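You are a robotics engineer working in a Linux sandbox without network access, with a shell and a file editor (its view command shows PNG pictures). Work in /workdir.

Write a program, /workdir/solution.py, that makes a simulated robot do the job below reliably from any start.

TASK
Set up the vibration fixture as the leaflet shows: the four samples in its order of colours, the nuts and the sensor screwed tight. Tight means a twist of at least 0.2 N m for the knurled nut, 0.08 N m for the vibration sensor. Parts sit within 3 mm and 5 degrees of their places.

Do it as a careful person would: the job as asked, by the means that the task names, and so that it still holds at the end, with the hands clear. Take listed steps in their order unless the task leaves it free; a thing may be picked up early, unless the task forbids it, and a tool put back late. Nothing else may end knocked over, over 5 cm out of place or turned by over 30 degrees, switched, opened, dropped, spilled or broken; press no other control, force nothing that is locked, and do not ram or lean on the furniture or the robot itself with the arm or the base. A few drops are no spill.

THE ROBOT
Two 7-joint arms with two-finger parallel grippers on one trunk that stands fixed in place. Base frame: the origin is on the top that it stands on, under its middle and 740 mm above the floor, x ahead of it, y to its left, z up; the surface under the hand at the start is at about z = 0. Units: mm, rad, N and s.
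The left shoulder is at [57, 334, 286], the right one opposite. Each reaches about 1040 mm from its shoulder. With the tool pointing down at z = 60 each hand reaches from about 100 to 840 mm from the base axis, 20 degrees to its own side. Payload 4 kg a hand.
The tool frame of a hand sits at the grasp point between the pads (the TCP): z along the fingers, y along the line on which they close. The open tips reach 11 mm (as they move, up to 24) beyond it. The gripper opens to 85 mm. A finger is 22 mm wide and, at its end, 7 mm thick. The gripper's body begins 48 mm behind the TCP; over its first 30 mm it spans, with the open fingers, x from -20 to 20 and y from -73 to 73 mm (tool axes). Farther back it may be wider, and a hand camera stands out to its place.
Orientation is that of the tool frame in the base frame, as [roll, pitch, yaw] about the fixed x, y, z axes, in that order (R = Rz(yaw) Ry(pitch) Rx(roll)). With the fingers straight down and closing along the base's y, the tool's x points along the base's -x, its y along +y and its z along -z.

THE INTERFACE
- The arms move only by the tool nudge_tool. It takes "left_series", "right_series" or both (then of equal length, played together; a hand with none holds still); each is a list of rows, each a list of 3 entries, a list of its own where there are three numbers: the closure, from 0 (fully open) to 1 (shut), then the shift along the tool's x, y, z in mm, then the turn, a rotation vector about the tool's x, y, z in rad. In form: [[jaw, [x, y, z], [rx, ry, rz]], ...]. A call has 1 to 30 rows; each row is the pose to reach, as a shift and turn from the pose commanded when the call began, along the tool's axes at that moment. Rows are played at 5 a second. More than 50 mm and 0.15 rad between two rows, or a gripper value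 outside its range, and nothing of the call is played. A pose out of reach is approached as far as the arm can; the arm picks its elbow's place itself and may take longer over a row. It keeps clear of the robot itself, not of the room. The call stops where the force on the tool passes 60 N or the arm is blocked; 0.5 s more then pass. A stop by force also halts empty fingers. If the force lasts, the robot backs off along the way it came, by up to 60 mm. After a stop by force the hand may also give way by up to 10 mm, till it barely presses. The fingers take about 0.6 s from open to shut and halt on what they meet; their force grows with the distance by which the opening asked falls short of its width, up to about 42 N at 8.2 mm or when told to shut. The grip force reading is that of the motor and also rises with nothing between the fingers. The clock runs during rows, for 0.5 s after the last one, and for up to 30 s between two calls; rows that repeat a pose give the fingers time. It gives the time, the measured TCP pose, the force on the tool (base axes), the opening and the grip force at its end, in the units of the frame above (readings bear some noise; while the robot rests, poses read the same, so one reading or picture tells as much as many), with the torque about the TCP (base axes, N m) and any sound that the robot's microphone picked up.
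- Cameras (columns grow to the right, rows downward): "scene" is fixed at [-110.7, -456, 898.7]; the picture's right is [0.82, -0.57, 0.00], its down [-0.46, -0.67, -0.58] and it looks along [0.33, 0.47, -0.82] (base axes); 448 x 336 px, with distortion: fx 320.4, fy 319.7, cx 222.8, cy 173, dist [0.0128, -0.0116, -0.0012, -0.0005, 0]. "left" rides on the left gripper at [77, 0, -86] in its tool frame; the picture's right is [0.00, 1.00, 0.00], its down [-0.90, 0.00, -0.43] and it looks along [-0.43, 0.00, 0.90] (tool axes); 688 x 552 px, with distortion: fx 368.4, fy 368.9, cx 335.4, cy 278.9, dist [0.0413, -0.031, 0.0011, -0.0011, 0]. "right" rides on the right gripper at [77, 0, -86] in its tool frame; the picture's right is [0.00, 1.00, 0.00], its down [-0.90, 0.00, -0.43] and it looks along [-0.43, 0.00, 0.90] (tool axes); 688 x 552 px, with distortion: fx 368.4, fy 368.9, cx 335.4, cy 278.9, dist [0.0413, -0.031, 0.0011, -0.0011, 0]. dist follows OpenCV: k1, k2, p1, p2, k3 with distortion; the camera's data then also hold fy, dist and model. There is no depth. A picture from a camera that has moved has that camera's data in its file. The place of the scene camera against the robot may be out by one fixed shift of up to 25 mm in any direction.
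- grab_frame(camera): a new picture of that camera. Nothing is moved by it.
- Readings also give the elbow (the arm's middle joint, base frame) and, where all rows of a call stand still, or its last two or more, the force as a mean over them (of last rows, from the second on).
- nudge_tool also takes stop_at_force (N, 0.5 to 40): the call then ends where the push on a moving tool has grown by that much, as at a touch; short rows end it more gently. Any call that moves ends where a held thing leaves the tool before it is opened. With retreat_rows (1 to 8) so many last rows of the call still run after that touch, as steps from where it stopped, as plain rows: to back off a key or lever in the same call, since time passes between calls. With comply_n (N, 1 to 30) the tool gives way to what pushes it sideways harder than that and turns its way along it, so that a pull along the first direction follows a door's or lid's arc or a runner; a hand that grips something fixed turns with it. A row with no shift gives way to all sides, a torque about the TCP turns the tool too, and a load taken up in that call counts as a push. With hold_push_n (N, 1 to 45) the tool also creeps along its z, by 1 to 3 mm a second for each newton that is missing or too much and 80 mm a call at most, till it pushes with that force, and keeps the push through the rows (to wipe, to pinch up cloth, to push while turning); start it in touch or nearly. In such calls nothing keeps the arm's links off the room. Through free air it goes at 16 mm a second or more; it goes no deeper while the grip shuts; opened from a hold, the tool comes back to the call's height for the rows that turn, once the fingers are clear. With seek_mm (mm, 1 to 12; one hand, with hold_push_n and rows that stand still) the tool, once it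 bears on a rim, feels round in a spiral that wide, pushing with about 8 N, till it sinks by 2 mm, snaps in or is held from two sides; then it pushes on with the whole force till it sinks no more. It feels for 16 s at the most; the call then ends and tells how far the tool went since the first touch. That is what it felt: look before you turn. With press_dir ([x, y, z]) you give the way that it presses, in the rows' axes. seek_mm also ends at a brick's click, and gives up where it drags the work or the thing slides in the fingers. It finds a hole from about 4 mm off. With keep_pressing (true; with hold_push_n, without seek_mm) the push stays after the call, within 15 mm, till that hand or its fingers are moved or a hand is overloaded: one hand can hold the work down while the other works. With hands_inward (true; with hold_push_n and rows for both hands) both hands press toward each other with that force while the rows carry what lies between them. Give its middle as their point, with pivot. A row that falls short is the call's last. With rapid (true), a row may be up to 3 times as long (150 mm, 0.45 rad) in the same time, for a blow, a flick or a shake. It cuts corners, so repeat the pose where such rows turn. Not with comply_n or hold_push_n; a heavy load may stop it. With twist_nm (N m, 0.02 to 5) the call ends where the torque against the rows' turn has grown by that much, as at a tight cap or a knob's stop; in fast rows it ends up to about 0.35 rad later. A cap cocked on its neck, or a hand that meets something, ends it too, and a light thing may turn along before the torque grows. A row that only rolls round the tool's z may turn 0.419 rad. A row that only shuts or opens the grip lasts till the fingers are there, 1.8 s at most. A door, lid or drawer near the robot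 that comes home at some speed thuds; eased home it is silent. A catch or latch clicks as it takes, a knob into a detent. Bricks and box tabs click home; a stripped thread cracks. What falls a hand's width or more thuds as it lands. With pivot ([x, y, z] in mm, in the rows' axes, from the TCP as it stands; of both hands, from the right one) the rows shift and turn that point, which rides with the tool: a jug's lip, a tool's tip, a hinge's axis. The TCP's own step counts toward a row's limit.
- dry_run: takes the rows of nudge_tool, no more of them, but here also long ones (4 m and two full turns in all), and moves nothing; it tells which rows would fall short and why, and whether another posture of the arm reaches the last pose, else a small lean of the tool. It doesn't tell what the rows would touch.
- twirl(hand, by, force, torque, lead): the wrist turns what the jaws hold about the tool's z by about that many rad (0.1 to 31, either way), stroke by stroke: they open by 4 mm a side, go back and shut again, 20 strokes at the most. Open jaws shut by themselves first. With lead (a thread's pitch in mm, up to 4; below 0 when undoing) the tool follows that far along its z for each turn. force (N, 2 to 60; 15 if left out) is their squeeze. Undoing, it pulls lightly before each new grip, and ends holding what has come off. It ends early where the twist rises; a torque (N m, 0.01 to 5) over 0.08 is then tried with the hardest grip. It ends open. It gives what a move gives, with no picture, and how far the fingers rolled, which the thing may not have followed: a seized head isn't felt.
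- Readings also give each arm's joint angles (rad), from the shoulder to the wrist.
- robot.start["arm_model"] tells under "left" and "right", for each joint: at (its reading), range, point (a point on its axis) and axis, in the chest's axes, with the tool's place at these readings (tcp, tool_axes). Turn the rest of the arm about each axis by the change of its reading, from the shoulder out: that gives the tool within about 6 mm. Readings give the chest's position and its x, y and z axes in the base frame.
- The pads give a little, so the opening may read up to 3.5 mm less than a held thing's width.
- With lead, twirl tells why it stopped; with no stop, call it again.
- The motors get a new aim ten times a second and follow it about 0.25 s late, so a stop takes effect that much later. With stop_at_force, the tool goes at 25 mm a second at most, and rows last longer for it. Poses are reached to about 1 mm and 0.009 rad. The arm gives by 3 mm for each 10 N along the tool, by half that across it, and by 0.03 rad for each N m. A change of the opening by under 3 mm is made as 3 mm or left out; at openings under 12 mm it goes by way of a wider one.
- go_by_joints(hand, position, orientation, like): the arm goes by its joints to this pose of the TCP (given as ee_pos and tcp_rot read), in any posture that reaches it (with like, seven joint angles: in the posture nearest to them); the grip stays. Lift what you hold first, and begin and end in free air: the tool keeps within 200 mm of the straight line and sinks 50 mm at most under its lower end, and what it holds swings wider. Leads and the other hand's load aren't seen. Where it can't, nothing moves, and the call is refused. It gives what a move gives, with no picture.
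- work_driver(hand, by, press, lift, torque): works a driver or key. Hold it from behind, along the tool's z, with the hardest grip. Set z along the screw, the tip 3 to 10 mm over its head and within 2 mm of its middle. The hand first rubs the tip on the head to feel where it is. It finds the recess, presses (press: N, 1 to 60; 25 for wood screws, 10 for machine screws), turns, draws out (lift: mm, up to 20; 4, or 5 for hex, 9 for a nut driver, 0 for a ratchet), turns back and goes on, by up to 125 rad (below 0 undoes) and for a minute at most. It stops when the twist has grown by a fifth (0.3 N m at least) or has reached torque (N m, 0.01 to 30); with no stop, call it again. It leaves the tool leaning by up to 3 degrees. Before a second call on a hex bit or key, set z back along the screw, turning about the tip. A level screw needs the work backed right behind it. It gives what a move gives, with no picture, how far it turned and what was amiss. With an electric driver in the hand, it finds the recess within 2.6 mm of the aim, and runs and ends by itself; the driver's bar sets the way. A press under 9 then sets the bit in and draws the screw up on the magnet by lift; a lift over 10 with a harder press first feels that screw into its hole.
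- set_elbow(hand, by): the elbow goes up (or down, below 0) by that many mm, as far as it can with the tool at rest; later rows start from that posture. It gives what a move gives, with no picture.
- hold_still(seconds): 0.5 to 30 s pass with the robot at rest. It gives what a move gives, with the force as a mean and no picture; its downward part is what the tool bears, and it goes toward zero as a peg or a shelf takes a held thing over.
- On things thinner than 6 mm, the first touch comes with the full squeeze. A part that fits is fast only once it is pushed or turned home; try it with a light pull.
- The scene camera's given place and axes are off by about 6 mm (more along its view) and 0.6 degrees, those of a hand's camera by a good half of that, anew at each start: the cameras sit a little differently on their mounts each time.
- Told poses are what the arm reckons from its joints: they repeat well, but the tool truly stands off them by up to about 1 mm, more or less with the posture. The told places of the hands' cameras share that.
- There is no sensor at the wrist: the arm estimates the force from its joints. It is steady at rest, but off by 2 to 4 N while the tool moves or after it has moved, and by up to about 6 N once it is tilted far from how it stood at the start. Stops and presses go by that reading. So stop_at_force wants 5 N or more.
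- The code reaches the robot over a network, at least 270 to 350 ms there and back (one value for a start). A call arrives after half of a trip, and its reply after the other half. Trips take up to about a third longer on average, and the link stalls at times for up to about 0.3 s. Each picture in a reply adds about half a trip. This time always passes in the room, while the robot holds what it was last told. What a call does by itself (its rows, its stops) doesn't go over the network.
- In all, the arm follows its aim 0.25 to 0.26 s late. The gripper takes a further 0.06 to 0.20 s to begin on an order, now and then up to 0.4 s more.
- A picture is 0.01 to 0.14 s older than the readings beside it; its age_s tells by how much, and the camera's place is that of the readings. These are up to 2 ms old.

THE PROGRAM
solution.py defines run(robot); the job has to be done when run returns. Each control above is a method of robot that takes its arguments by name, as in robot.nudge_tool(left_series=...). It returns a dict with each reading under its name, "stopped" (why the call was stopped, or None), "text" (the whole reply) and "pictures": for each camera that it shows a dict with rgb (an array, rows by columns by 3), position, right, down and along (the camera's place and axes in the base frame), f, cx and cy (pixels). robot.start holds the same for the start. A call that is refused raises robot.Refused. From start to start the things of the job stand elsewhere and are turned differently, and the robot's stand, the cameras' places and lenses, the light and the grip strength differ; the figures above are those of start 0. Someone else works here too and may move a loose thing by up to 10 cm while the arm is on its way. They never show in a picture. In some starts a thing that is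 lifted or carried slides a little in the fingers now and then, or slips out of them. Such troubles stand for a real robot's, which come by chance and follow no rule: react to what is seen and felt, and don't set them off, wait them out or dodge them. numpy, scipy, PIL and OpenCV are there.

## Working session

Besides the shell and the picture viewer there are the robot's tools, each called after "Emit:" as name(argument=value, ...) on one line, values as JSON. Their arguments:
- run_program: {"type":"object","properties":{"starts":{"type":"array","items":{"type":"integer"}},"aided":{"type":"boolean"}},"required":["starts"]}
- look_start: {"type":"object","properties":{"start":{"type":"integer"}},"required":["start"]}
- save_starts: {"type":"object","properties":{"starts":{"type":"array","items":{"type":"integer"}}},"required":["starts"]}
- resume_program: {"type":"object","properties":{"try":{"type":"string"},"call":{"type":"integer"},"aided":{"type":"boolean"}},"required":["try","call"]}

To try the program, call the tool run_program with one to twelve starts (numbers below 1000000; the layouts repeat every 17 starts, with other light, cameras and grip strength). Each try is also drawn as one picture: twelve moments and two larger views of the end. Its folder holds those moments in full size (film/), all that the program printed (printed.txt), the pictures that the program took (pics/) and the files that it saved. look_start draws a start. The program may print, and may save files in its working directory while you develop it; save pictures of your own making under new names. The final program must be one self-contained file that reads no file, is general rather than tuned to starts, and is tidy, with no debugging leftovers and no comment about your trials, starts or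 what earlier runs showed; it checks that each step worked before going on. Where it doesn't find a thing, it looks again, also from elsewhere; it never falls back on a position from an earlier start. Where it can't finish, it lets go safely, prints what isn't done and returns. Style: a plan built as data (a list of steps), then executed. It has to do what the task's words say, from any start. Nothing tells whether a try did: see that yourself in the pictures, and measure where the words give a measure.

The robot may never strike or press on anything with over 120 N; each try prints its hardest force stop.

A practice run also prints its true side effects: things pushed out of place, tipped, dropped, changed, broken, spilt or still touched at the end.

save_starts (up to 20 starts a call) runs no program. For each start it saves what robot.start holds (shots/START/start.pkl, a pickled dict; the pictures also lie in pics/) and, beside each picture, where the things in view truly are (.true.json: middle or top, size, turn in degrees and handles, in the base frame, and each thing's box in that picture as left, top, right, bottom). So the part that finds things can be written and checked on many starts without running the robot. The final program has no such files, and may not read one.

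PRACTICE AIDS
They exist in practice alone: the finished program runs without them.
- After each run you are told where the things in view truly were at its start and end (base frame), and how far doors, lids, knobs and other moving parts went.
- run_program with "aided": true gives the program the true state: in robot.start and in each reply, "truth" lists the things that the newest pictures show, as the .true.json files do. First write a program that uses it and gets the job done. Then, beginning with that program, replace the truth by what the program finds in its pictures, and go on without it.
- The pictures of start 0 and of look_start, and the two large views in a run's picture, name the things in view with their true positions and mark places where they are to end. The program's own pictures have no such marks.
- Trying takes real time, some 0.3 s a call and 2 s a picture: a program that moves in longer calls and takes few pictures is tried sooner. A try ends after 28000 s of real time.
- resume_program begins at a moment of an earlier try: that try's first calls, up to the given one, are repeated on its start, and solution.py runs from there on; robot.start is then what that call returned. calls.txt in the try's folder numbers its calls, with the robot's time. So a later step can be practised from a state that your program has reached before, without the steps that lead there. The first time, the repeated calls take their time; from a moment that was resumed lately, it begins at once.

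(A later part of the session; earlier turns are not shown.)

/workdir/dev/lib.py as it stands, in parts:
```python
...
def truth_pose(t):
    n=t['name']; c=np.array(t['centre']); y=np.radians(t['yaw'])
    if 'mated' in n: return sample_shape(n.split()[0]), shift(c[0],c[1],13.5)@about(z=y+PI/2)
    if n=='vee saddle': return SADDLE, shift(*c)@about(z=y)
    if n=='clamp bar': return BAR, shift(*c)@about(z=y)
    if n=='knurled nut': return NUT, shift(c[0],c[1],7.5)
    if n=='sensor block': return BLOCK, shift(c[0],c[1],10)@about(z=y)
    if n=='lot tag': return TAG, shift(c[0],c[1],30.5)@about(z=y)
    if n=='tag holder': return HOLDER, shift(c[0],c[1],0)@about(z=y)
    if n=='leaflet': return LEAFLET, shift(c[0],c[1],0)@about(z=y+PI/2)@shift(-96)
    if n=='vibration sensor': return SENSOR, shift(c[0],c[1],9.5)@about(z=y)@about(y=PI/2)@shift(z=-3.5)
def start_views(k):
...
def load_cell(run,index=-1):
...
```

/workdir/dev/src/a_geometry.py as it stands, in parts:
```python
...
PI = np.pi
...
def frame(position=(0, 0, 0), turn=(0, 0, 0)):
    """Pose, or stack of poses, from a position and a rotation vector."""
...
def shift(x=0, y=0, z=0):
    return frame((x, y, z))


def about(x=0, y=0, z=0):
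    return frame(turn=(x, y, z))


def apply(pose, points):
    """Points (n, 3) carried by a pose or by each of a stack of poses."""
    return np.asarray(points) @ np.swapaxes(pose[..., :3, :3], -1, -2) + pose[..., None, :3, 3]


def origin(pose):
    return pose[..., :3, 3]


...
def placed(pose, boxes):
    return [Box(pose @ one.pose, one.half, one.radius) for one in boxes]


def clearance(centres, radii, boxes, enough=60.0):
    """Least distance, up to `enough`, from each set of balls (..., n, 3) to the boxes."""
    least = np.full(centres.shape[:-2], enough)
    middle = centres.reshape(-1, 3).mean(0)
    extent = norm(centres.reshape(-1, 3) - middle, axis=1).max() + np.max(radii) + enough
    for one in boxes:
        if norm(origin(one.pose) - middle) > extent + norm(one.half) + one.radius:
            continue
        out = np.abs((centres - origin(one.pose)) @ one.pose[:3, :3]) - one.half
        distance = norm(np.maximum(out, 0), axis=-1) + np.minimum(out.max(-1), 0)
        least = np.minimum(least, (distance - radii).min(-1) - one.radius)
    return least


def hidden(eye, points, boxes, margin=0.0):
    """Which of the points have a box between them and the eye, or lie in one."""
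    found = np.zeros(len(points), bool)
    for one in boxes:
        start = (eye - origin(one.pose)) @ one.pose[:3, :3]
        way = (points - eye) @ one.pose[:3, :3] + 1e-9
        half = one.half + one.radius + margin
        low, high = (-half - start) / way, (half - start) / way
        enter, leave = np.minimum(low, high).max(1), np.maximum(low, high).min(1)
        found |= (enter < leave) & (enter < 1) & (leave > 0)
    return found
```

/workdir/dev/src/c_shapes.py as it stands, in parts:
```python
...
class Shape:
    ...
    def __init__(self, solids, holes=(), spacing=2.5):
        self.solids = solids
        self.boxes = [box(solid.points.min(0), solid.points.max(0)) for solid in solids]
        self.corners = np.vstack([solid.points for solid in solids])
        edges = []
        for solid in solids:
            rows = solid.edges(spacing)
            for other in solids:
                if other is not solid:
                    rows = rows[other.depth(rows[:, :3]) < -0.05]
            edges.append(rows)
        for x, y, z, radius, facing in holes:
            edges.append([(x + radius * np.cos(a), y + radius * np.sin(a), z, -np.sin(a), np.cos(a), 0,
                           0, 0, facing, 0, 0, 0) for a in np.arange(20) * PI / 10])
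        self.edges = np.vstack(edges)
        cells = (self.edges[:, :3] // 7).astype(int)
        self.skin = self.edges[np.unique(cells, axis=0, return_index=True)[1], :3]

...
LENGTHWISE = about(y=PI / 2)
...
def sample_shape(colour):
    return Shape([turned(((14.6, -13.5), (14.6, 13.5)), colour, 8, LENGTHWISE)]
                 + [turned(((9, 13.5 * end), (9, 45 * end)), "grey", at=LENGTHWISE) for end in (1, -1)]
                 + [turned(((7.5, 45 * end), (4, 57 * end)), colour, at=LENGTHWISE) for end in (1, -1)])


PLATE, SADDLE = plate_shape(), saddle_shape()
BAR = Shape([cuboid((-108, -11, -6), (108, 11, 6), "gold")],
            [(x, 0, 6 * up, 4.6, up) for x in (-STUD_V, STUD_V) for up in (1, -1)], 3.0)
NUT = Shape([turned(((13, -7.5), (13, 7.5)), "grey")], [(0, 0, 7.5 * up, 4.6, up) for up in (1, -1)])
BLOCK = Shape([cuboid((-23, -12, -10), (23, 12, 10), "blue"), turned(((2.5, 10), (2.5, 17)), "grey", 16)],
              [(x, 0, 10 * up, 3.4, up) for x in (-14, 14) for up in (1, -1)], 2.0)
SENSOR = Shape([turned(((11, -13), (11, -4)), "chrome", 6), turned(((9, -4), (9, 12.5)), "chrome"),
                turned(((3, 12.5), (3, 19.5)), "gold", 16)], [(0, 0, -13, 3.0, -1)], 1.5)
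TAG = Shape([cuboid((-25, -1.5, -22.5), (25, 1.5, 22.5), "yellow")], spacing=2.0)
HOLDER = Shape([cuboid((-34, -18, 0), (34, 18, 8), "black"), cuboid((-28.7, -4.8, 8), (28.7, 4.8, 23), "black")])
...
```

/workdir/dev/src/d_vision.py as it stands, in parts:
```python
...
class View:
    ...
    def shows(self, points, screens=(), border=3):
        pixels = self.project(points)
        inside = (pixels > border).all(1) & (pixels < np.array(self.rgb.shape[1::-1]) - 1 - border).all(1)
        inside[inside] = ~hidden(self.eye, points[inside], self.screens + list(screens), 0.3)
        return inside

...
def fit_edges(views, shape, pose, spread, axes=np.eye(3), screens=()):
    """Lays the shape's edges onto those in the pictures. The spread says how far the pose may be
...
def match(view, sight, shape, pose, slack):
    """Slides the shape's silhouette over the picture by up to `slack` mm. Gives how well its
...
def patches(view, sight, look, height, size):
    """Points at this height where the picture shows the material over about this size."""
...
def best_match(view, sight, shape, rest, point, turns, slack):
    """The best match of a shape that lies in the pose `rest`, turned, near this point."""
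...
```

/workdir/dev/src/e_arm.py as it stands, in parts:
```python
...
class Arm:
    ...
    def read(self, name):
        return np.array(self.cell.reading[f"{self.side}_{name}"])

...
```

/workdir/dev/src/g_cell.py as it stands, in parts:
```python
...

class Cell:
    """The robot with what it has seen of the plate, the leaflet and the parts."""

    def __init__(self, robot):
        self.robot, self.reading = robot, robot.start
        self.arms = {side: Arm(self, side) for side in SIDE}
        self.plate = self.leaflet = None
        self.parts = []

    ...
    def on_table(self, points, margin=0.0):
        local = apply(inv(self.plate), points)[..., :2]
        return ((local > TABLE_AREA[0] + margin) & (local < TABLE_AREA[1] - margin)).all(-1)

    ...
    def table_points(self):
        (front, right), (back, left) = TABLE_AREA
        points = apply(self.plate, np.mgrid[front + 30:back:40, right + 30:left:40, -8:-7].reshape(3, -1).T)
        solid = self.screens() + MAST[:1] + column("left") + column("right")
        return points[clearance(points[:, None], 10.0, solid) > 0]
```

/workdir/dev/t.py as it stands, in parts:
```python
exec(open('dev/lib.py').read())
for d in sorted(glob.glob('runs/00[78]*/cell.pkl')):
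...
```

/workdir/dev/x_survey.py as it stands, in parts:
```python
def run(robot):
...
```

```bash
cd /workdir; cat > dev/src/f_parts.py <<'E'
# ---------------------------------------------------------------------------------------------
# The parts
# ---------------------------------------------------------------------------------------------

Grip = namedtuple("Grip", "hold width cost")
Grip.__doc__ = "A way to hold a part: its pose in the tool frame, its width between the fingers, and a cost."


@dataclass(eq=False)
class Part:
    name: str
    shape: Shape
    look: str                   # the material that gives it away
    rests: list                 # the ways in which it can lie on the table, the usual one first
    likes: np.ndarray           # the turns that leave it the same
    grips: list
    pose: np.ndarray = None     # None while it is lost
    last_seen: np.ndarray = None
    dropped: bool = False
    fitted: bool = False

    def boxes(self):
        return placed(self.pose, self.shape.boxes)

    def turns(self, rest):
        """Turns about the vertical, close enough to find the part, till it looks the same again."""
        upright = sum((rest @ like @ inv(rest))[2, 2] > 0.99 for like in self.likes)
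        radius = norm(apply(rest, self.shape.corners)[:, :2], axis=1).max()
        return np.arange(0, 2 * PI / upright, min(10 / radius, 0.5))


def lying(shape, *turns):
    return [shift(z=-apply(turn, shape.corners)[:, 2].min()) @ turn for turn in turns]


def round_about(count, axis=(0, 0, 1)):
    return frame(turn=np.arange(count)[:, None] * 2 * PI / count * np.array(axis))


def both(first, second):
    return (first[:, None] @ second).reshape(-1, 4, 4)


def saddle():
    return Part("saddle", SADDLE, "black", lying(SADDLE, about(), about(x=PI / 2), about(x=PI)), round_about(2), [])


def bar():
    return Part("bar", BAR, "gold", lying(BAR, about(), about(x=PI / 2)), both(round_about(2), round_about(2, (1, 0, 0))), [])


def sample(colour):
    shape = sample_shape(colour)
    return Part(f"{colour} sample", shape, colour, lying(shape, about()), both(round_about(2), round_about(8, (1, 0, 0))), [])


def nut():
    return Part("nut", NUT, "grey", lying(NUT, about(), LENGTHWISE), both(round_about(16), round_about(2, (1, 0, 0))), [])


def block():
    return Part("block", BLOCK, "blue", lying(BLOCK, about(), about(x=PI / 2), LENGTHWISE), round_about(2), [])


def sensor():
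    return Part("sensor", SENSOR, "chrome", lying(SENSOR, LENGTHWISE, about()), round_about(6), [])


def tag():
    return Part("tag", TAG, "yellow", [shift(z=30.5), *lying(TAG, about(x=PI / 2))], round_about(2), [])


def all_parts():
    """In the order in which they are told apart: the plainest to see first."""
    return [*map(sample, ("red", "green", "blue")), bar(), bar(), saddle(), saddle(), sample("white"), block(), tag(),
            nut(), nut(), nut(), nut(), sensor()]


E
cat >> dev/src/g_cell.py <<'E'
    # Finding the parts

    def part_boxes(self, but=None):
        boxes = [one for part in self.parts if part is not but and part.pose is not None for one in part.boxes()]
        return boxes + ([] if self.holder is None else placed(self.holder, HOLDER.boxes))

    def evidence(self, views, part, pose):
        """Fits the part to the nearest views that show it. Gives how sure the find is, and the pose."""
        screens = self.screens() + self.part_boxes(but=part)
        skin = apply(pose, part.shape.skin)
        views = [view for view in views if view.shows(skin, screens).mean() > 0.6]
        views = sorted(views, key=lambda view: norm(view.eye - origin(pose)))[:3]
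        if not views:
            return 0.0, pose
        pose, support = fit_edges(views, part.shape, pose, (3, 3, 0, 0, 0, 3 / part.shape.radius), screens=screens)
        scores = [match(view, view.sight(origin(pose)[2], screens), part.shape, pose, 2)[0] for view in views]
        if DEBUG: DEBUG.append((part.name, origin(pose)[:2].round(), np.round(scores,2), round(float(support),2)))
        return (np.mean(scores) + support) / 2, pose

    def spot(self, views):
        """Looks for the lost parts in these views."""
        lost = [part for part in self.parts if part.pose is None]
        for _, group in itertools.groupby(lost, key=lambda part: part.look in ("grey", "chrome") or part.name):
            group = list(group)
            sights = [view.sight(10, self.screens() + self.part_boxes()) for view in views]
            finds = []
            for part in {part.name: part for part in group}.values():
                for rest in part.rests[:None if part.dropped else 1]:
                    poses = []
                    for view, sight in zip(views, sights):
                        for point in patches(view, sight, part.look, origin(rest)[2], 22):
                            known = [one for pose in poses for one in placed(pose, part.shape.boxes)]
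                            if self.on_table(point[None], 5)[0] and clearance(point[None], 0.0, known) > 4:
                                score, pose = best_match(view, sight, part.shape, rest, point, part.turns(rest), 0.9 * part.shape.radius)
                                if score > 0.5:
                                    sure, pose = self.evidence(views, part, pose)
                                    if sure > 0.55:
                                        poses.append(pose)
                                        finds.append((sure, part.name, pose))
            for sure, name, pose in sorted(finds, key=lambda find: -find[0]):
                part = next((part for part in group if part.name == name and part.pose is None), None)
                if part and clearance(apply(pose, part.shape.skin), 0.0, self.part_boxes()) > -3:
                    part.pose = pose
                    if part.name == "tag" and origin(pose)[2] > 20:
                        self.holder = pose @ shift(z=-origin(pose)[2])


E
python3 - <<'E'
p='/workdir/dev/src/g_cell.py'; s=open(p).read()
s=s.replace("self.plate = self.leaflet = None\n        self.parts = []","self.plate = self.leaflet = self.holder = None\n        self.parts = all_parts()").replace("np.ndarray = None     #","np.ndarray = None     #")
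s=s.replace("class Cell:","DEBUG=[]\nclass Cell:")
s=s.replace('''clearance(points[:, None], 10.0, solid) > 0]


''','''clearance(points[:, None], 10.0, solid) > 0]

''')
open(p,'w').write(s)
p='/workdir/dev/src/c_shapes.py'; s=open(p).read()
s=s.replace("        edges = []\n","        self.radius = norm(self.corners, axis=1).max()\n        edges = []\n")
open(p,'w').write(s)
E
cat > dev/ev_spot.py <<'E'
exec(open('dev/lib.py').read())
NAMES={'vee saddle':'saddle','clamp bar':'bar','knurled nut':'nut','sensor block':'block','lot tag':'tag','vibration sensor':'sensor'}
def nm(t): return NAMES.get(t['name'],t['name'].replace('mated pair','sample'))
for d in sorted(f for a in sys.argv[1:] for f in glob.glob(f'runs/{a}*/cell.pkl')):
    c,V=load_cell(d.split('/')[1]); out=[]
    if len(V)<8: continue
    DEBUG[:]=[None]; t=time.time(); c.spot(V); t=time.time()-t
    def err(name,xy): return min([norm(np.array(u['centre'][:2])-xy) for u in c.truth if nm(u)==name]+[999])
    E=[(p.name,round(err(p.name,origin(p.pose)[:2]),1)) if p.pose is not None else (p.name,None) for p in c.parts]
    print(d[9:16],f'{t:.0f}s',[e for e in E if e[1] is None or e[1]>(5 if e[0]=='sensor' else 2.5)])
    sure=lambda r:(r[2].mean()+r[3])/2
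    T=sorted([r for r in DEBUG[1:] if err(r[0],r[1])<6],key=sure); F=sorted([r for r in DEBUG[1:] if err(r[0],r[1])>=6],key=lambda r:-sure(r))
    print('   weakest true',T[:2]); print('   strongest false',F[:3])
E
python3 dev/ev_spot.py 007 008 | sed 's/array//g; s/np.float64//g'
```

```text
Still running in the background as job /tmp/bash_jobs.1000/2226aaca7a5a (pid 2281).
```

```bash
cd /workdir; kill -- -$(cat /tmp/bash_jobs.1000/2226aaca7a5a/pid); cat > dev/t.py <<'E'
exec(open('dev/lib.py').read())
import cProfile,pstats
c,V=load_cell('007_start17'); V=V[:8]; DEBUG[:]=[None]
cProfile.run('c.spot(V)','/tmp/prof'); pstats.Stats('/tmp/prof').sort_stats('cumtime').print_stats(14)
print(len(DEBUG))
E
timeout 300 python3 dev/t.py | cut -c1-150 | tail -22
```

```text
   Ordered by: cumulative time
   List reduced from 267 to 14 due to restriction <14>

   ncalls  tottime  percall  cumtime  percall filename:lineno(function)
        1    0.000    0.000   53.786   53.786 {built-in method builtins.exec}
        1    0.000    0.000   53.786   53.786 <string>:1(<module>)
        1    0.011    0.011   53.786   53.786 /workdir/dev/src/g_cell.py:143(spot)
     1246    9.071    0.007   40.244    0.032 /workdir/dev/src/a_geometry.py:146(hidden)
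      237    0.007    0.000   38.720    0.163 /workdir/dev/src/d_vision.py:65(sight)
       65    0.005    0.000   32.487    0.500 /workdir/dev/src/g_cell.py:130(evidence)
   241744   31.383    0.000   31.383    0.000 {method 'reduce' of 'numpy.ufunc' objects}
   113682    0.052    0.000   15.640    0.000 {method 'max' of 'numpy.ndarray' objects}
    96514    0.044    0.000   15.608    0.000 {method 'min' of 'numpy.ndarray' objects}
     3780    0.445    0.000    9.968    0.003 /workdir/dev/src/d_vision.py:179(match)
      166    0.004    0.000    9.702    0.058 /workdir/dev/src/d_vision.py:219(best_match)
      313    0.034    0.000    9.691    0.031 /workdir/dev/src/d_vision.py:221(tried)


62
```

```bash
cd /workdir; python3 - <<'E'
p='dev/src/a_geometry.py'; s=open(p).read()
s=s[:s.index('def clearance')]+'''def clearance(centres, radii, boxes, enough=60.0):
    """Least distance, up to `enough`, from each set of balls (..., n, 3) to the boxes."""
    sets = centres.reshape(-1, *centres.shape[-2:])
    least = np.full(len(sets), enough)
    columns = np.ascontiguousarray(sets.transpose(2, 0, 1), np.float32)
    low, high = (columns - radii).min(2).T, (columns + radii).max(2).T
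    for one in boxes:
        axes, middle = one.pose[:3, :3], origin(one.pose)
        reach = np.abs(axes) @ one.half + one.radius + least[:, None]
        near = ((low < middle + reach) & (high > middle - reach)).all(1)
        if near.any():
            local = np.tensordot(axes.T.astype(np.float32), columns[:, near], 1)
            out = np.abs(local - (middle @ axes)[:, None, None]) - one.half[:, None, None]
            distance = np.sqrt((np.maximum(out, 0) ** 2).sum(0)) + np.minimum(out.max(0), 0)
            least[near] = np.minimum(least[near], (distance - radii).min(1) - one.radius)
    return least.reshape(centres.shape[:-2])


def hidden(eye, points, boxes, margin=0.0):
    """Which of the points have a box between them and the eye, or lie in one."""
    found = np.zeros(len(points), bool)
    rays = np.ascontiguousarray((points - eye).T)
    directions = rays / (np.sqrt((rays ** 2).sum(0)) + 1e-9)
    for one in boxes:
        half, towards = one.half + one.radius + margin, origin(one.pose) - eye
        slack = towards @ towards - half @ half
        near = np.flatnonzero(towards @ directions > (np.sqrt(slack) if slack > 0 else -np.inf))
        if len(near):
            middle, way = towards @ one.pose[:3, :3], one.pose[:3, :3].T @ rays[:, near] + 1e-9
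            low, high = (middle - half)[:, None] / way, (middle + half)[:, None] / way
            enter, leave = np.minimum(low, high).max(0), np.maximum(low, high).min(0)
            found[near] |= (enter < leave) & (enter < 1) & (leave > 0)
    return found


'''
open(p,'w').write(s)
E
timeout 300 python3 dev/t.py | cut -c1-120 | tail -18
```

```text
   ncalls  tottime  percall  cumtime  percall filename:lineno(function)
        1    0.000    0.000   15.193   15.193 {built-in method builtins.exec}
        1    0.000    0.000   15.193   15.193 <string>:1(<module>)
        1    0.008    0.008   15.193   15.193 /workdir/dev/src/g_cell.py:143(spot)
     3780    0.393    0.000    9.596    0.003 /workdir/dev/src/d_vision.py:179(match)
      166    0.003    0.000    9.386    0.057 /workdir/dev/src/d_vision.py:219(best_match)
      313    0.029    0.000    9.376    0.030 /workdir/dev/src/d_vision.py:221(tried)
     9804    5.889    0.001    5.889    0.001 {matchTemplate}
       65    0.004    0.000    4.434    0.068 /workdir/dev/src/g_cell.py:130(evidence)
       61    0.146    0.002    2.203    0.036 /workdir/dev/src/d_vision.py:125(fit_edges)
     1246    1.641    0.001    2.203    0.002 /workdir/dev/src/a_geometry.py:150(hidden)
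      237    0.004    0.000    1.872    0.008 /workdir/dev/src/d_vision.py:65(sight)
      489    0.099    0.000    1.383    0.003 /workdir/dev/src/d_vision.py:101(edge_profiles)
    25478    0.677    0.000    1.052    0.000 /workdir/dev/src/d_vision.py:41(project)
     1009    0.019    0.000    1.032    0.001 /workdir/dev/src/d_vision.py:59(shows)


62
```

```bash
cd /workdir; export OMP_NUM_THREADS=1; (timeout 500 python3 dev/ev_spot.py 007 008_start1 008_start21 008_start22 008_start23 > /tmp/a.txt & timeout 500 python3 dev/ev_spot.py 008_start24 008_start25 008_start28 008_start3 > /tmp/b.txt; wait); cat /tmp/a.txt /tmp/b.txt | sed 's/array//g; s/np.float64//g'
```

```text
start17 22s [('block', (2.7)), ('tag', (6.7))]
   weakest true [('nut', ([433.,  33.]), ([0.55, 0.53, 0.54]), 0.58), ('nut', ([ 258., -116.]), ([0.6 , 0.55, 0.58]), 0.59)]
   strongest false [('tag', ([ 289., -254.]), ([0.72, 0.56]), 0.74), ('saddle', ([375., 209.]), ([0.7 , 0.53, 0.52]), 0.63), ('saddle', ([375., 209.]), ([0.7 , 0.53, 0.52]), 0.63)]
start18 20s []
   weakest true [('nut', ([432., -47.]), ([0.53, 0.52, 0.63]), 0.54), ('nut', ([433., -47.]), ([0.54, 0.53, 0.63]), 0.54)]
   strongest false [('saddle', ([198., 302.]), ([0.68, 0.65, 0.74]), 0.74), ('saddle', ([198., 304.]), ([0.68, 0.68, 0.7 ]), 0.52), ('saddle', ([156., 306.]), ([0.56, 0.65, 0.5 ]), 0.5)]
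start21 23s [('block', (2.7)), ('tag', (2.7)), ('nut', (2.6)), ('nut', (2.7)), ('nut', None)]
   weakest true [('nut', ([155., -12.]), ([0.6 , 0.52, 0.64]), 0.42), ('nut', ([153., -10.]), ([0.64, 0.52, 0.63]), 0.44)]
   strongest false [('saddle', ([409.,  18.]), ([0.75, 0.62, 0.66]), 0.46), ('bar', ([274., 424.]), ([0.61, 0.65, 0.53]), 0.47), ('sensor', ([ 256., -290.]), ([0.63, 0.57, 0.7 ]), 0.38)]
start22 19s [('green sample', (2.7)), ('nut', (2.8)), ('nut', (3.0)), ('sensor', (7.5))]
   weakest true [('nut', ([118.,  35.]), ([0.55, 0.45, 0.59]), 0.57), ('nut', ([ 253., -318.]), ([0.52, 0.44, 0.46]), 0.63)]
   strongest false [('sensor', ([ 135., -270.]), ([0.75, 0.63, 0.6 ]), 0.61), ('sensor', ([496., 266.]), ([0.66]), 0.45), ('sensor', ([ 256., -317.]), ([0.6 , 0.54, 0.61]), 0.45)]
start23 15s [('green sample', (3.2)), ('bar', (9.1)), ('tag', (2.9)), ('sensor', (5.1))]
   weakest true [('nut', ([ 19., 239.]), ([0.57, 0.41, 0.45]), 0.63), ('nut', ([105., 103.]), ([0.46, 0.54, 0.48]), 0.74)]
   strongest false [('bar', ([480., 304.]), ([0.92, 0.6 , 0.83]), 0.68), ('sensor', ([626., 131.]), ([0.88]), 0.19), ('white sample', ([ 369., -195.]), ([0.63]), 0.37)]
start24 23s [('tag', (2.7))]
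   weakest true [('nut', ([402., -86.]), ([0.51, 0.55, 0.62]), 0.57), ('nut', ([405., -29.]), ([0.58, 0.58, 0.55]), 0.59)]
   strongest false [('saddle', ([362., 296.]), ([0.68, 0.72, 0.48]), 0.61), ('saddle', ([362., 296.]), ([0.68, 0.72, 0.48]), 0.61), ('saddle', ([362., 296.]), ([0.68, 0.72, 0.48]), 0.6)]
start25 15s [('sensor', (827.9))]
   weakest true [('sensor', ([ 276., -395.]), ([0.61, 0.47, 0.45]), 0.56), ('saddle', ([261., 341.]), ([0.55, 0.57, 0.56]), 0.66)]
   strongest false [('sensor', ([494., 401.]), ([0.87]), 0.24), ('sensor', ([ 158., -276.]), ([0.73, 0.59, 0.77]), 0.38), ('sensor', ([ 138., -217.]), ([0.71, 0.71, 0.69]), 0.31)]
start28 16s [('tag', (5.3))]
   weakest true [('tag', ([ 449., -267.]), ([0.54, 0.66, 0.42]), 0.61), ('nut', ([ 207., -266.]), ([0.66, 0.39, 0.56]), 0.66)]
   strongest false [('sensor', ([ 404., -376.]), ([0.59, 0.73, 0.74]), 0.31), ('white sample', ([548., -77.]), ([0.6 , 0.68]), 0.35), ('sensor', ([ 408., -377.]), ([0.66, 0.71, 0.47]), 0.37)]
start33 16s [('bar', (3.2)), ('bar', (3.2))]
   weakest true [('sensor', ([305., -87.]), ([0.52, 0.43, 0.45]), 0.71), ('nut', ([ 239., -202.]), ([0.67, 0.43, 0.67]), 0.63)]
   strongest false [('sensor', ([ 374., -165.]), ([0.6]), 0.53), ('sensor', ([  32., -143.]), ([0.68, 0.69, 0.69]), 0.4), ('white sample', ([ 400., -189.]), ([0.64]), 0.41)]
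```

```bash
cd /workdir && ls -la . dev dev/src runs && wc -l dev/src/*.py && cat dev/src/a_geometry.py dev/src/b_body.py
```

```text
.:
total 80
drwxr-xr-x  7 agent agent  4096 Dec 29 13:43 .
drwxr-xr-x 22 root  root   4096 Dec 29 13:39 ..
drwxr-xr-x  3 agent agent  4096 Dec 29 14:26 dev
drwxr-xr-x  2 agent agent  4096 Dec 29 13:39 pics
drwxr-xr-x 19 agent agent  4096 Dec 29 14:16 runs
drwxr-xr-x 19 agent agent  4096 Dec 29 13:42 shots
-rw-r--r--  1 agent agent 51434 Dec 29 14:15 solution.py
drwxr-xr-x  3 agent agent  4096 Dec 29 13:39 start0

dev:
total 12408
drwxr-xr-x 3 agent agent    4096 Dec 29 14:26 .
drwxr-xr-x 7 agent agent    4096 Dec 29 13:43 ..
-rw-r--r-- 1 agent agent    1629 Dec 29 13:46 base.py
-rwxr-xr-x 1 agent agent     177 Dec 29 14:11 build.sh
-rw-r--r-- 1 agent agent     389 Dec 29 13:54 cal0.pkl
-rw-r--r-- 1 agent agent    2334 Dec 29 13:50 cal0.py
-rw-r--r-- 1 agent agent    1040 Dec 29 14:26 ev_spot.py
-rw-r--r-- 1 agent agent    1525 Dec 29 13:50 g0.py
-rw-r--r-- 1 agent agent    1641 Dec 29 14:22 hooks.py
-rw-r--r-- 1 agent agent 2998844 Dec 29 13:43 lefts.png
-rw-r--r-- 1 agent agent    4361 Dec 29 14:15 lib.py
-rw-r--r-- 1 agent agent 1683253 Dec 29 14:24 m1.png
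-rw-r--r-- 1 agent agent  902790 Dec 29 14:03 m2.png
-rw-r--r-- 1 agent agent 3172821 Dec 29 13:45 m3.png
-rw-r--r-- 1 agent agent     853 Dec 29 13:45 mont.py
-rw-r--r-- 1 agent agent 3871429 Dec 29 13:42 scenes.png
drwxr-xr-x 2 agent agent    4096 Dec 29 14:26 src
-rw-r--r-- 1 agent agent     231 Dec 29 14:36 t.py
-rw-r--r-- 1 agent agent     580 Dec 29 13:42 tab.py
-rw-r--r-- 1 agent agent    1264 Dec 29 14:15 x_survey.py

dev/src:
total 80
drwxr-xr-x 2 agent agent  4096 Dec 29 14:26 .
drwxr-xr-x 3 agent agent  4096 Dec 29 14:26 ..
-rw-r--r-- 1 agent agent  6352 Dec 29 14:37 a_geometry.py
-rw-r--r-- 1 agent agent  6463 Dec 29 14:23 b_body.py
-rw-r--r-- 1 agent agent  6832 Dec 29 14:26 c_shapes.py
-rw-r--r-- 1 agent agent 16950 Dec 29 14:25 d_vision.py
-rw-r--r-- 1 agent agent  9603 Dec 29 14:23 e_arm.py
-rw-r--r-- 1 agent agent  2788 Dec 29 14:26 f_parts.py
-rw-r--r-- 1 agent agent  8733 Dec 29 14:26 g_cell.py

runs:
total 76
drwxr-xr-x 19 agent agent 4096 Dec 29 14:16 .
drwxr-xr-x  7 agent agent 4096 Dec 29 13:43 ..
drwxr-xr-x  3 agent agent 4096 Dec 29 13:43 002_start10
drwxr-xr-x  4 agent agent 4096 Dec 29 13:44 003_start10
drwxr-xr-x  4 agent agent 4096 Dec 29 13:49 004_start10
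drwxr-xr-x  4 agent agent 4096 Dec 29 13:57 005_start10
drwxr-xr-x  4 agent agent 4096 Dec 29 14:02 006_start10
drwxr-xr-x  4 agent agent 4096 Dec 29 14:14 007_start17
drwxr-xr-x  4 agent agent 4096 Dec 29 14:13 007_start19
drwxr-xr-x  4 agent agent 4096 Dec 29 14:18 008_start18
drwxr-xr-x  4 agent agent 4096 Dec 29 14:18 008_start21
drwxr-xr-x  4 agent agent 4096 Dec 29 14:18 008_start22
drwxr-xr-x  4 agent agent 4096 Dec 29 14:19 008_start23
drwxr-xr-x  4 agent agent 4096 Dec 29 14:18 008_start24
drwxr-xr-x  4 agent agent 4096 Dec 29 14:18 008_start25
drwxr-xr-x  4 agent agent 4096 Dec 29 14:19 008_start28
drwxr-xr-x  4 agent agent 4096 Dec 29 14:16 008_start32
drwxr-xr-x  4 agent agent 4096 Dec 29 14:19 008_start33
drwxr-xr-x  4 agent agent 4096 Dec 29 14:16 008_start36
  166 dev/src/a_geometry.py
  121 dev/src/b_body.py
  132 dev/src/c_shapes.py
  307 dev/src/d_vision.py
  198 dev/src/e_arm.py
   78 dev/src/f_parts.py
  170 dev/src/g_cell.py
 1172 total
"""Sets up the vibration fixture as its leaflet shows.

The hand cameras are calibrated on the hole pattern of the base plate, the parts are found by
fitting their shapes to the pictures, and the job is a list of steps (see `plan`) that are
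carried out and checked one by one. Units: mm, rad, N. Poses are 4 x 4 matrices.
"""
import itertools
from collections import namedtuple
from dataclasses import dataclass
from functools import cached_property, partial

import cv2
import numpy as np
from numpy.linalg import inv, norm
from scipy.optimize import least_squares
from scipy.spatial import ConvexHull
from scipy.spatial.transform import Rotation

PI = np.pi
RANDOM = np.random.default_rng(0)


class Trouble(Exception):
    """Something did not work out; the step that met it may be tried again."""


# ---------------------------------------------------------------------------------------------
# Geometry
# ---------------------------------------------------------------------------------------------

def frame(position=(0, 0, 0), turn=(0, 0, 0)):
    """Pose, or stack of poses, from a position and a rotation vector."""
    position, turn = np.broadcast_arrays(np.asarray(position, float), np.asarray(turn, float))
    pose = np.tile(np.eye(4), position.shape[:-1] + (1, 1))
    pose[..., :3, :3] = Rotation.from_rotvec(np.array(turn)).as_matrix()
    pose[..., :3, 3] = position
    return pose


def shift(x=0, y=0, z=0):
    return frame((x, y, z))


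def about(x=0, y=0, z=0):
    return frame(turn=(x, y, z))


def apply(pose, points):
    """Points (n, 3) carried by a pose or by each of a stack of poses."""
    return np.asarray(points) @ np.swapaxes(pose[..., :3, :3], -1, -2) + pose[..., None, :3, 3]


def origin(pose):
    return pose[..., :3, 3]


def turn_of(pose):
    return Rotation.from_matrix(pose[..., :3, :3]).as_rotvec()


def heading(pose):
    return np.arctan2(pose[1, 0], pose[0, 0])


def wrap(angle):
    return (angle + PI) % (2 * PI) - PI


def gap(first, second):
    """Distance and angle between two poses."""
    between = inv(first) @ second
    return norm(origin(between)), norm(turn_of(between))


def moved_to(pose, position):
    return shift(*(position - origin(pose))) @ pose


def pointing_down(yaw=0, pitch=0, roll=0):
    """Tool orientation. At yaw 0 the camera is on the robot's side and looks ahead;
    a positive pitch swings the fingers away from the camera's side."""
    return about(z=yaw) @ about(y=-pitch) @ about(x=roll) @ about(y=PI)


def station(tool, near_yaw=0.0):
    """A tool pose as x, y, z, the turn about the vertical and two components of the lean from it."""
    axis = np.cross(tool[:3, 2], (0, 0, 1))
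    lean = axis / max(norm(axis), 1e-9) * np.arccos(np.clip(-tool[2, 2], -1, 1))
    yaw = heading(frame(turn=-lean) @ tool @ about(y=PI))
    return np.r_[origin(tool), near_yaw + wrap(yaw - near_yaw), lean[:2]]


def through(stations, step=30.0, turn_step=0.12):
    """Evenly spaced tool poses from the first station (left out) through the others."""
    points = []
    for start, end in zip(stations, stations[1:]):
        way = end - start
        count = int(np.ceil(max(norm(way[:3]) / step, (abs(way[3]) + norm(way[4:])) / turn_step, 1e-6)))
        points += [start + way * row / count for row in range(1, count + 1)]
    points = np.array(points)
    return (frame(points[:, :3], np.c_[points[:, 4:], np.zeros(len(points))])
            @ frame(turn=points[:, 3:4] * (0, 0, 1)) @ about(y=PI))


def glide(start, *goals, step=30.0):
    """Tool poses along straight lines from the start through the goals."""
    stations = [station(start)]
    for goal in goals:
        stations.append(station(goal, stations[-1][3]))
    return through(stations, step)


Box = namedtuple("Box", "pose half radius", defaults=(0.0,))
Box.__doc__ = "An obstacle: a box with these half sizes, grown all round by a radius."


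def box(low, high, radius=0.0):
    low, high = np.array(low, float), np.array(high, float)
    return Box(frame((low + high) / 2), (high - low) / 2, radius)


def rod(start, end, radius):
    start, end = np.array(start, float), np.array(end, float)
    turn = Rotation.align_vectors([end - start], [(0, 0, 1)])[0].as_rotvec()
    return Box(frame((start + end) / 2, turn), np.array((0, 0, norm(end - start) / 2)), radius)


def placed(pose, boxes):
    return [Box(pose @ one.pose, one.half, one.radius) for one in boxes]


def clearance(centres, radii, boxes, enough=60.0):
    """Least distance, up to `enough`, from each set of balls (..., n, 3) to the boxes."""
    sets = centres.reshape(-1, *centres.shape[-2:])
    least = np.full(len(sets), enough)
    columns = np.ascontiguousarray(sets.transpose(2, 0, 1), np.float32)
    low, high = (columns - radii).min(2).T, (columns + radii).max(2).T
    for one in boxes:
        axes, middle = one.pose[:3, :3], origin(one.pose)
        reach = np.abs(axes) @ one.half + one.radius + least[:, None]
        near = ((low < middle + reach) & (high > middle - reach)).all(1)
        if near.any():
            local = np.tensordot(axes.T.astype(np.float32), columns[:, near], 1)
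            out = np.abs(local - (middle @ axes)[:, None, None]) - one.half[:, None, None]
            distance = np.sqrt((np.maximum(out, 0) ** 2).sum(0)) + np.minimum(out.max(0), 0)
            least[near] = np.minimum(least[near], (distance - radii).min(1) - one.radius)
    return least.reshape(centres.shape[:-2])


def hidden(eye, points, boxes, margin=0.0):
    """Which of the points have a box between them and the eye, or lie in one."""
    found = np.zeros(len(points), bool)
    rays = np.ascontiguousarray((points - eye).T)
    directions = rays / (np.sqrt((rays ** 2).sum(0)) + 1e-9)
    for one in boxes:
        half, towards = one.half + one.radius + margin, origin(one.pose) - eye
        slack = towards @ towards - half @ half
        near = np.flatnonzero(towards @ directions > (np.sqrt(slack) if slack > 0 else -np.inf))
        if len(near):
            middle, way = towards @ one.pose[:3, :3], one.pose[:3, :3].T @ rays[:, near] + 1e-9
            low, high = (middle - half)[:, None] / way, (middle + half)[:, None] / way
            enter, leave = np.minimum(low, high).max(0), np.maximum(low, high).min(0)
            found[near] |= (enter < leave) & (enter < 1) & (leave > 0)
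    return found


# ---------------------------------------------------------------------------------------------
# The robot's body
# ---------------------------------------------------------------------------------------------

SIDE = {"left": 1, "right": -1}
UPPER_ARM, FOREARM, WRIST_TO_TCP = 421.0, 314.0, 310.0
JOINT_LIMIT = np.array((3.054, 2.199, 3.054, 2.531, 3.054, 2.042, 3.054))
SWIVELS = np.radians(np.arange(-75, 76, 15))
FULL_OPENING = 85.0
CAMERA_AT = np.array((77.0, 0.0, -86.0))

MAST = [Box(shift(z=10), np.array((0, 0, 15.0)), 48), box((-85, -15, 92), (70, 15, 106), 14),
        rod((6, 0, 100), (-158, 0, 718), 22), rod((-150, 0, 790), (-90, 0, 810), 70)]


def shoulder(side):
    return np.array((60.0, 330.0 * SIDE[side], 286.0))


def column(side):
    """The fixed foot of an arm, and the shoulder that turns on it."""
    x, y, z = shoulder(side)
    return [rod((x, y, 0), (x, y, z), 47), box((x - 62, y - 30, 0), (x, y + 30, 120)),
            rod((x, y, z - 45), (x, y, z), 62)]


def tip_reach(opening):
    """How far the finger tips stand out beyond the TCP."""
    return np.sqrt(57.15 ** 2 - (opening / 2 - 4.9) ** 2) - 32.6


def finger_boxes(opening):
    """The gripper as the hand camera sees it, in the tool frame."""
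    tip, inner = tip_reach(opening), opening / 2
    one = [box((-11.7, inner - 0.3, tip - 38), (11.7, inner + 8, tip - 1.5)),
           box((-9, inner + 5, tip - 40), (9, inner + 15, tip - 8)),
           box((-14, inner + 2, tip - 58), (14, inner + 26, tip - 38)),
           box((-20, inner - 2, -80), (20, inner + 24, tip - 50)),
           box((-14, inner + 16, -90), (14, 78, tip - 48))]
    return one + placed(about(z=PI), one) + [box((-38, -42, -140), (38, 42, -74))]


def hand_balls(opening):
    """Centres and radii of balls that fill the hand up to the wrist, in the tool frame."""
    tip, inner = tip_reach(opening), opening / 2
    half = [(x, inner + 3.5, tip - back, 3.5) for x in (-7.5, -2.5, 2.5, 7.5) for back in (3.5, 9, 17, 26, 35)]
    half += [(x, inner + 8, tip - back, 5) for x in (-3, 3) for back in (16, 24, 32)]
    half += [(0, inner + 13, tip - 47, 13), (0, inner + 17, tip - 62, 16), (0, 55, -72, 19), (0, 25, -68, 20),
             (55, 22, -155, 25)]
    balls = half + [(x, -y, z, radius) for x, y, z, radius in half]
    balls += [(82, 0, -98, 22), (58, 0, -115, 20), (0, 0, -WRIST_TO_TCP, 52)]
    balls += [(0, 0, z, 40) for z in (-105, -140, -180, -220, -265)]
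    balls = np.array(balls, float)
    return balls[:, :3], balls[:, 3]


def euler_zyz(turns, sign):
    """The angles of three joints (roll, bend, roll) for these rotations, with the bend's sign given."""
    return (np.arctan2(sign * turns[..., 1, 2], sign * turns[..., 0, 2]),
            sign * np.arccos(np.clip(turns[..., 2, 2], -1, 1)),
            np.arctan2(sign * turns[..., 2, 1], -sign * turns[..., 2, 0]))


def postures(side, tools):
    """Joint angles (n, swivels, 7) and elbows for n tool poses, with the elbow up; and the wrists."""
    wrist = origin(tools) - WRIST_TO_TCP * tools[:, :3, 2]
    reach = wrist - shoulder(side)
    length = norm(reach, axis=1, keepdims=True)
    along = reach / length
    length = np.clip(length, UPPER_ARM - FOREARM + 1, UPPER_ARM + FOREARM - 1)
    across = np.cross(along, (0, 0, 1.0))
    across /= norm(across, axis=1, keepdims=True) + 1e-9
    foot = (UPPER_ARM ** 2 - FOREARM ** 2 + length ** 2) / (2 * length)
    out = np.cos(SWIVELS)[:, None] * np.cross(across, along)[:, None] + np.sin(SWIVELS)[:, None] * across[:, None]
    upper = ((foot * along)[:, None] + np.sqrt(UPPER_ARM ** 2 - foot ** 2)[:, None] * out) / UPPER_ARM
    lower = ((length * along)[:, None] - UPPER_ARM * upper) / FOREARM
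    hinge = np.cross(upper, lower)
    hinge /= norm(hinge, axis=-1, keepdims=True)
    upper_axes = np.stack((np.cross(hinge, upper), hinge, upper), -1)
    lower_axes = np.stack((np.cross(hinge, lower), hinge, lower), -1)
    in_wrist = np.swapaxes(lower_axes, -1, -2) @ (tools[:, None, :3, :3] * (-1, -1, 1))
    ahead, aside = (upper[..., :2] * along[:, None, :2]).sum(-1), (upper * across[:, None]).sum(-1)
    first = euler_zyz(upper_axes, np.where(ahead > -0.5 * np.abs(aside), 1, -1))
    last = euler_zyz(in_wrist, np.where(in_wrist[..., 0, 2] > -0.6 * np.abs(in_wrist[..., 1, 2]), 1, -1))
    bend = np.arccos(np.clip((upper * lower).sum(-1), -1, 1))
    sign = SIDE[side]
    joints = np.stack((*first, bend, *last), -1) * (-sign, 1, sign, 1, sign, 1, sign)
    return joints, shoulder(side) + UPPER_ARM * upper, wrist


def rated_postures(side, tools, robot, room):
    """The strain of each posture for each tool pose (inf if it can't be taken), and the postures.
    The arm picks its elbow's place with no regard to the room, so all likely places must clear it."""
    joints, elbow, wrist = postures(side, tools)
    share = np.linspace(0, 1, 6)[:, None]
    upper = shoulder(side) + share[1:] * (elbow - shoulder(side))[..., None, :]
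    lower = elbow[..., None, :] + share[1:] * (wrist[:, None] - elbow)[..., None, :]
    links = np.concatenate((upper, lower), -2)
    free = np.minimum(clearance(links, 48.0, robot), clearance(links[:, 2:-2:2], 60.0, room).min(1, keepdims=True))
    spare = (JOINT_LIMIT - np.abs(joints)) / (1, 1, 1, 0.3, 1, 0.6, 1.5)
    lean = joints[:, len(SWIVELS) // 2, 1:2]
    bearing = np.abs(np.arctan2(*(wrist - shoulder(side)).T[1::-1]))[:, None]
    shortfalls = (8 * (np.maximum(0.6 - spare, 0) ** 2).sum(-1), 0.6 * SWIVELS ** 2, (1 - free / 60) ** 2,
                  6 * (0.4 - joints[..., 5]).clip(0, 0.4), 6 * (0.7 - joints[..., 3]).clip(0),
                  10 * (0.25 - lean).clip(0), 3 * (bearing - 1.7).clip(0))
    barred = ((spare.min(-1) < 0.08) | (free < 0) | (joints[..., 3] < 0.3) | (elbow[..., 2] < 380)
              | (lean < -0.1) | (bearing > 2.4))
    return np.where(barred, np.inf, sum(shortfalls)), joints


def strain_along(strain, joints, first_roll):
    """The least strain with which the arm follows a way without its last joint passing its stop.
    Each pose that it can't take counts 1000."""
    neighbours = np.abs(SWIVELS - SWIVELS[:, None]) < 0.3
    total, roll = np.zeros(len(SWIVELS)), np.full(len(SWIVELS), first_roll)
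    for cost, next_roll in zip(np.where(np.isinf(strain), 1000, strain), joints[..., 6]):
        total = cost + np.where(neighbours & (np.abs(next_roll[:, None] - roll) < 4.5), total, np.inf).min(1)
        roll = next_roll
    return total.min()
```

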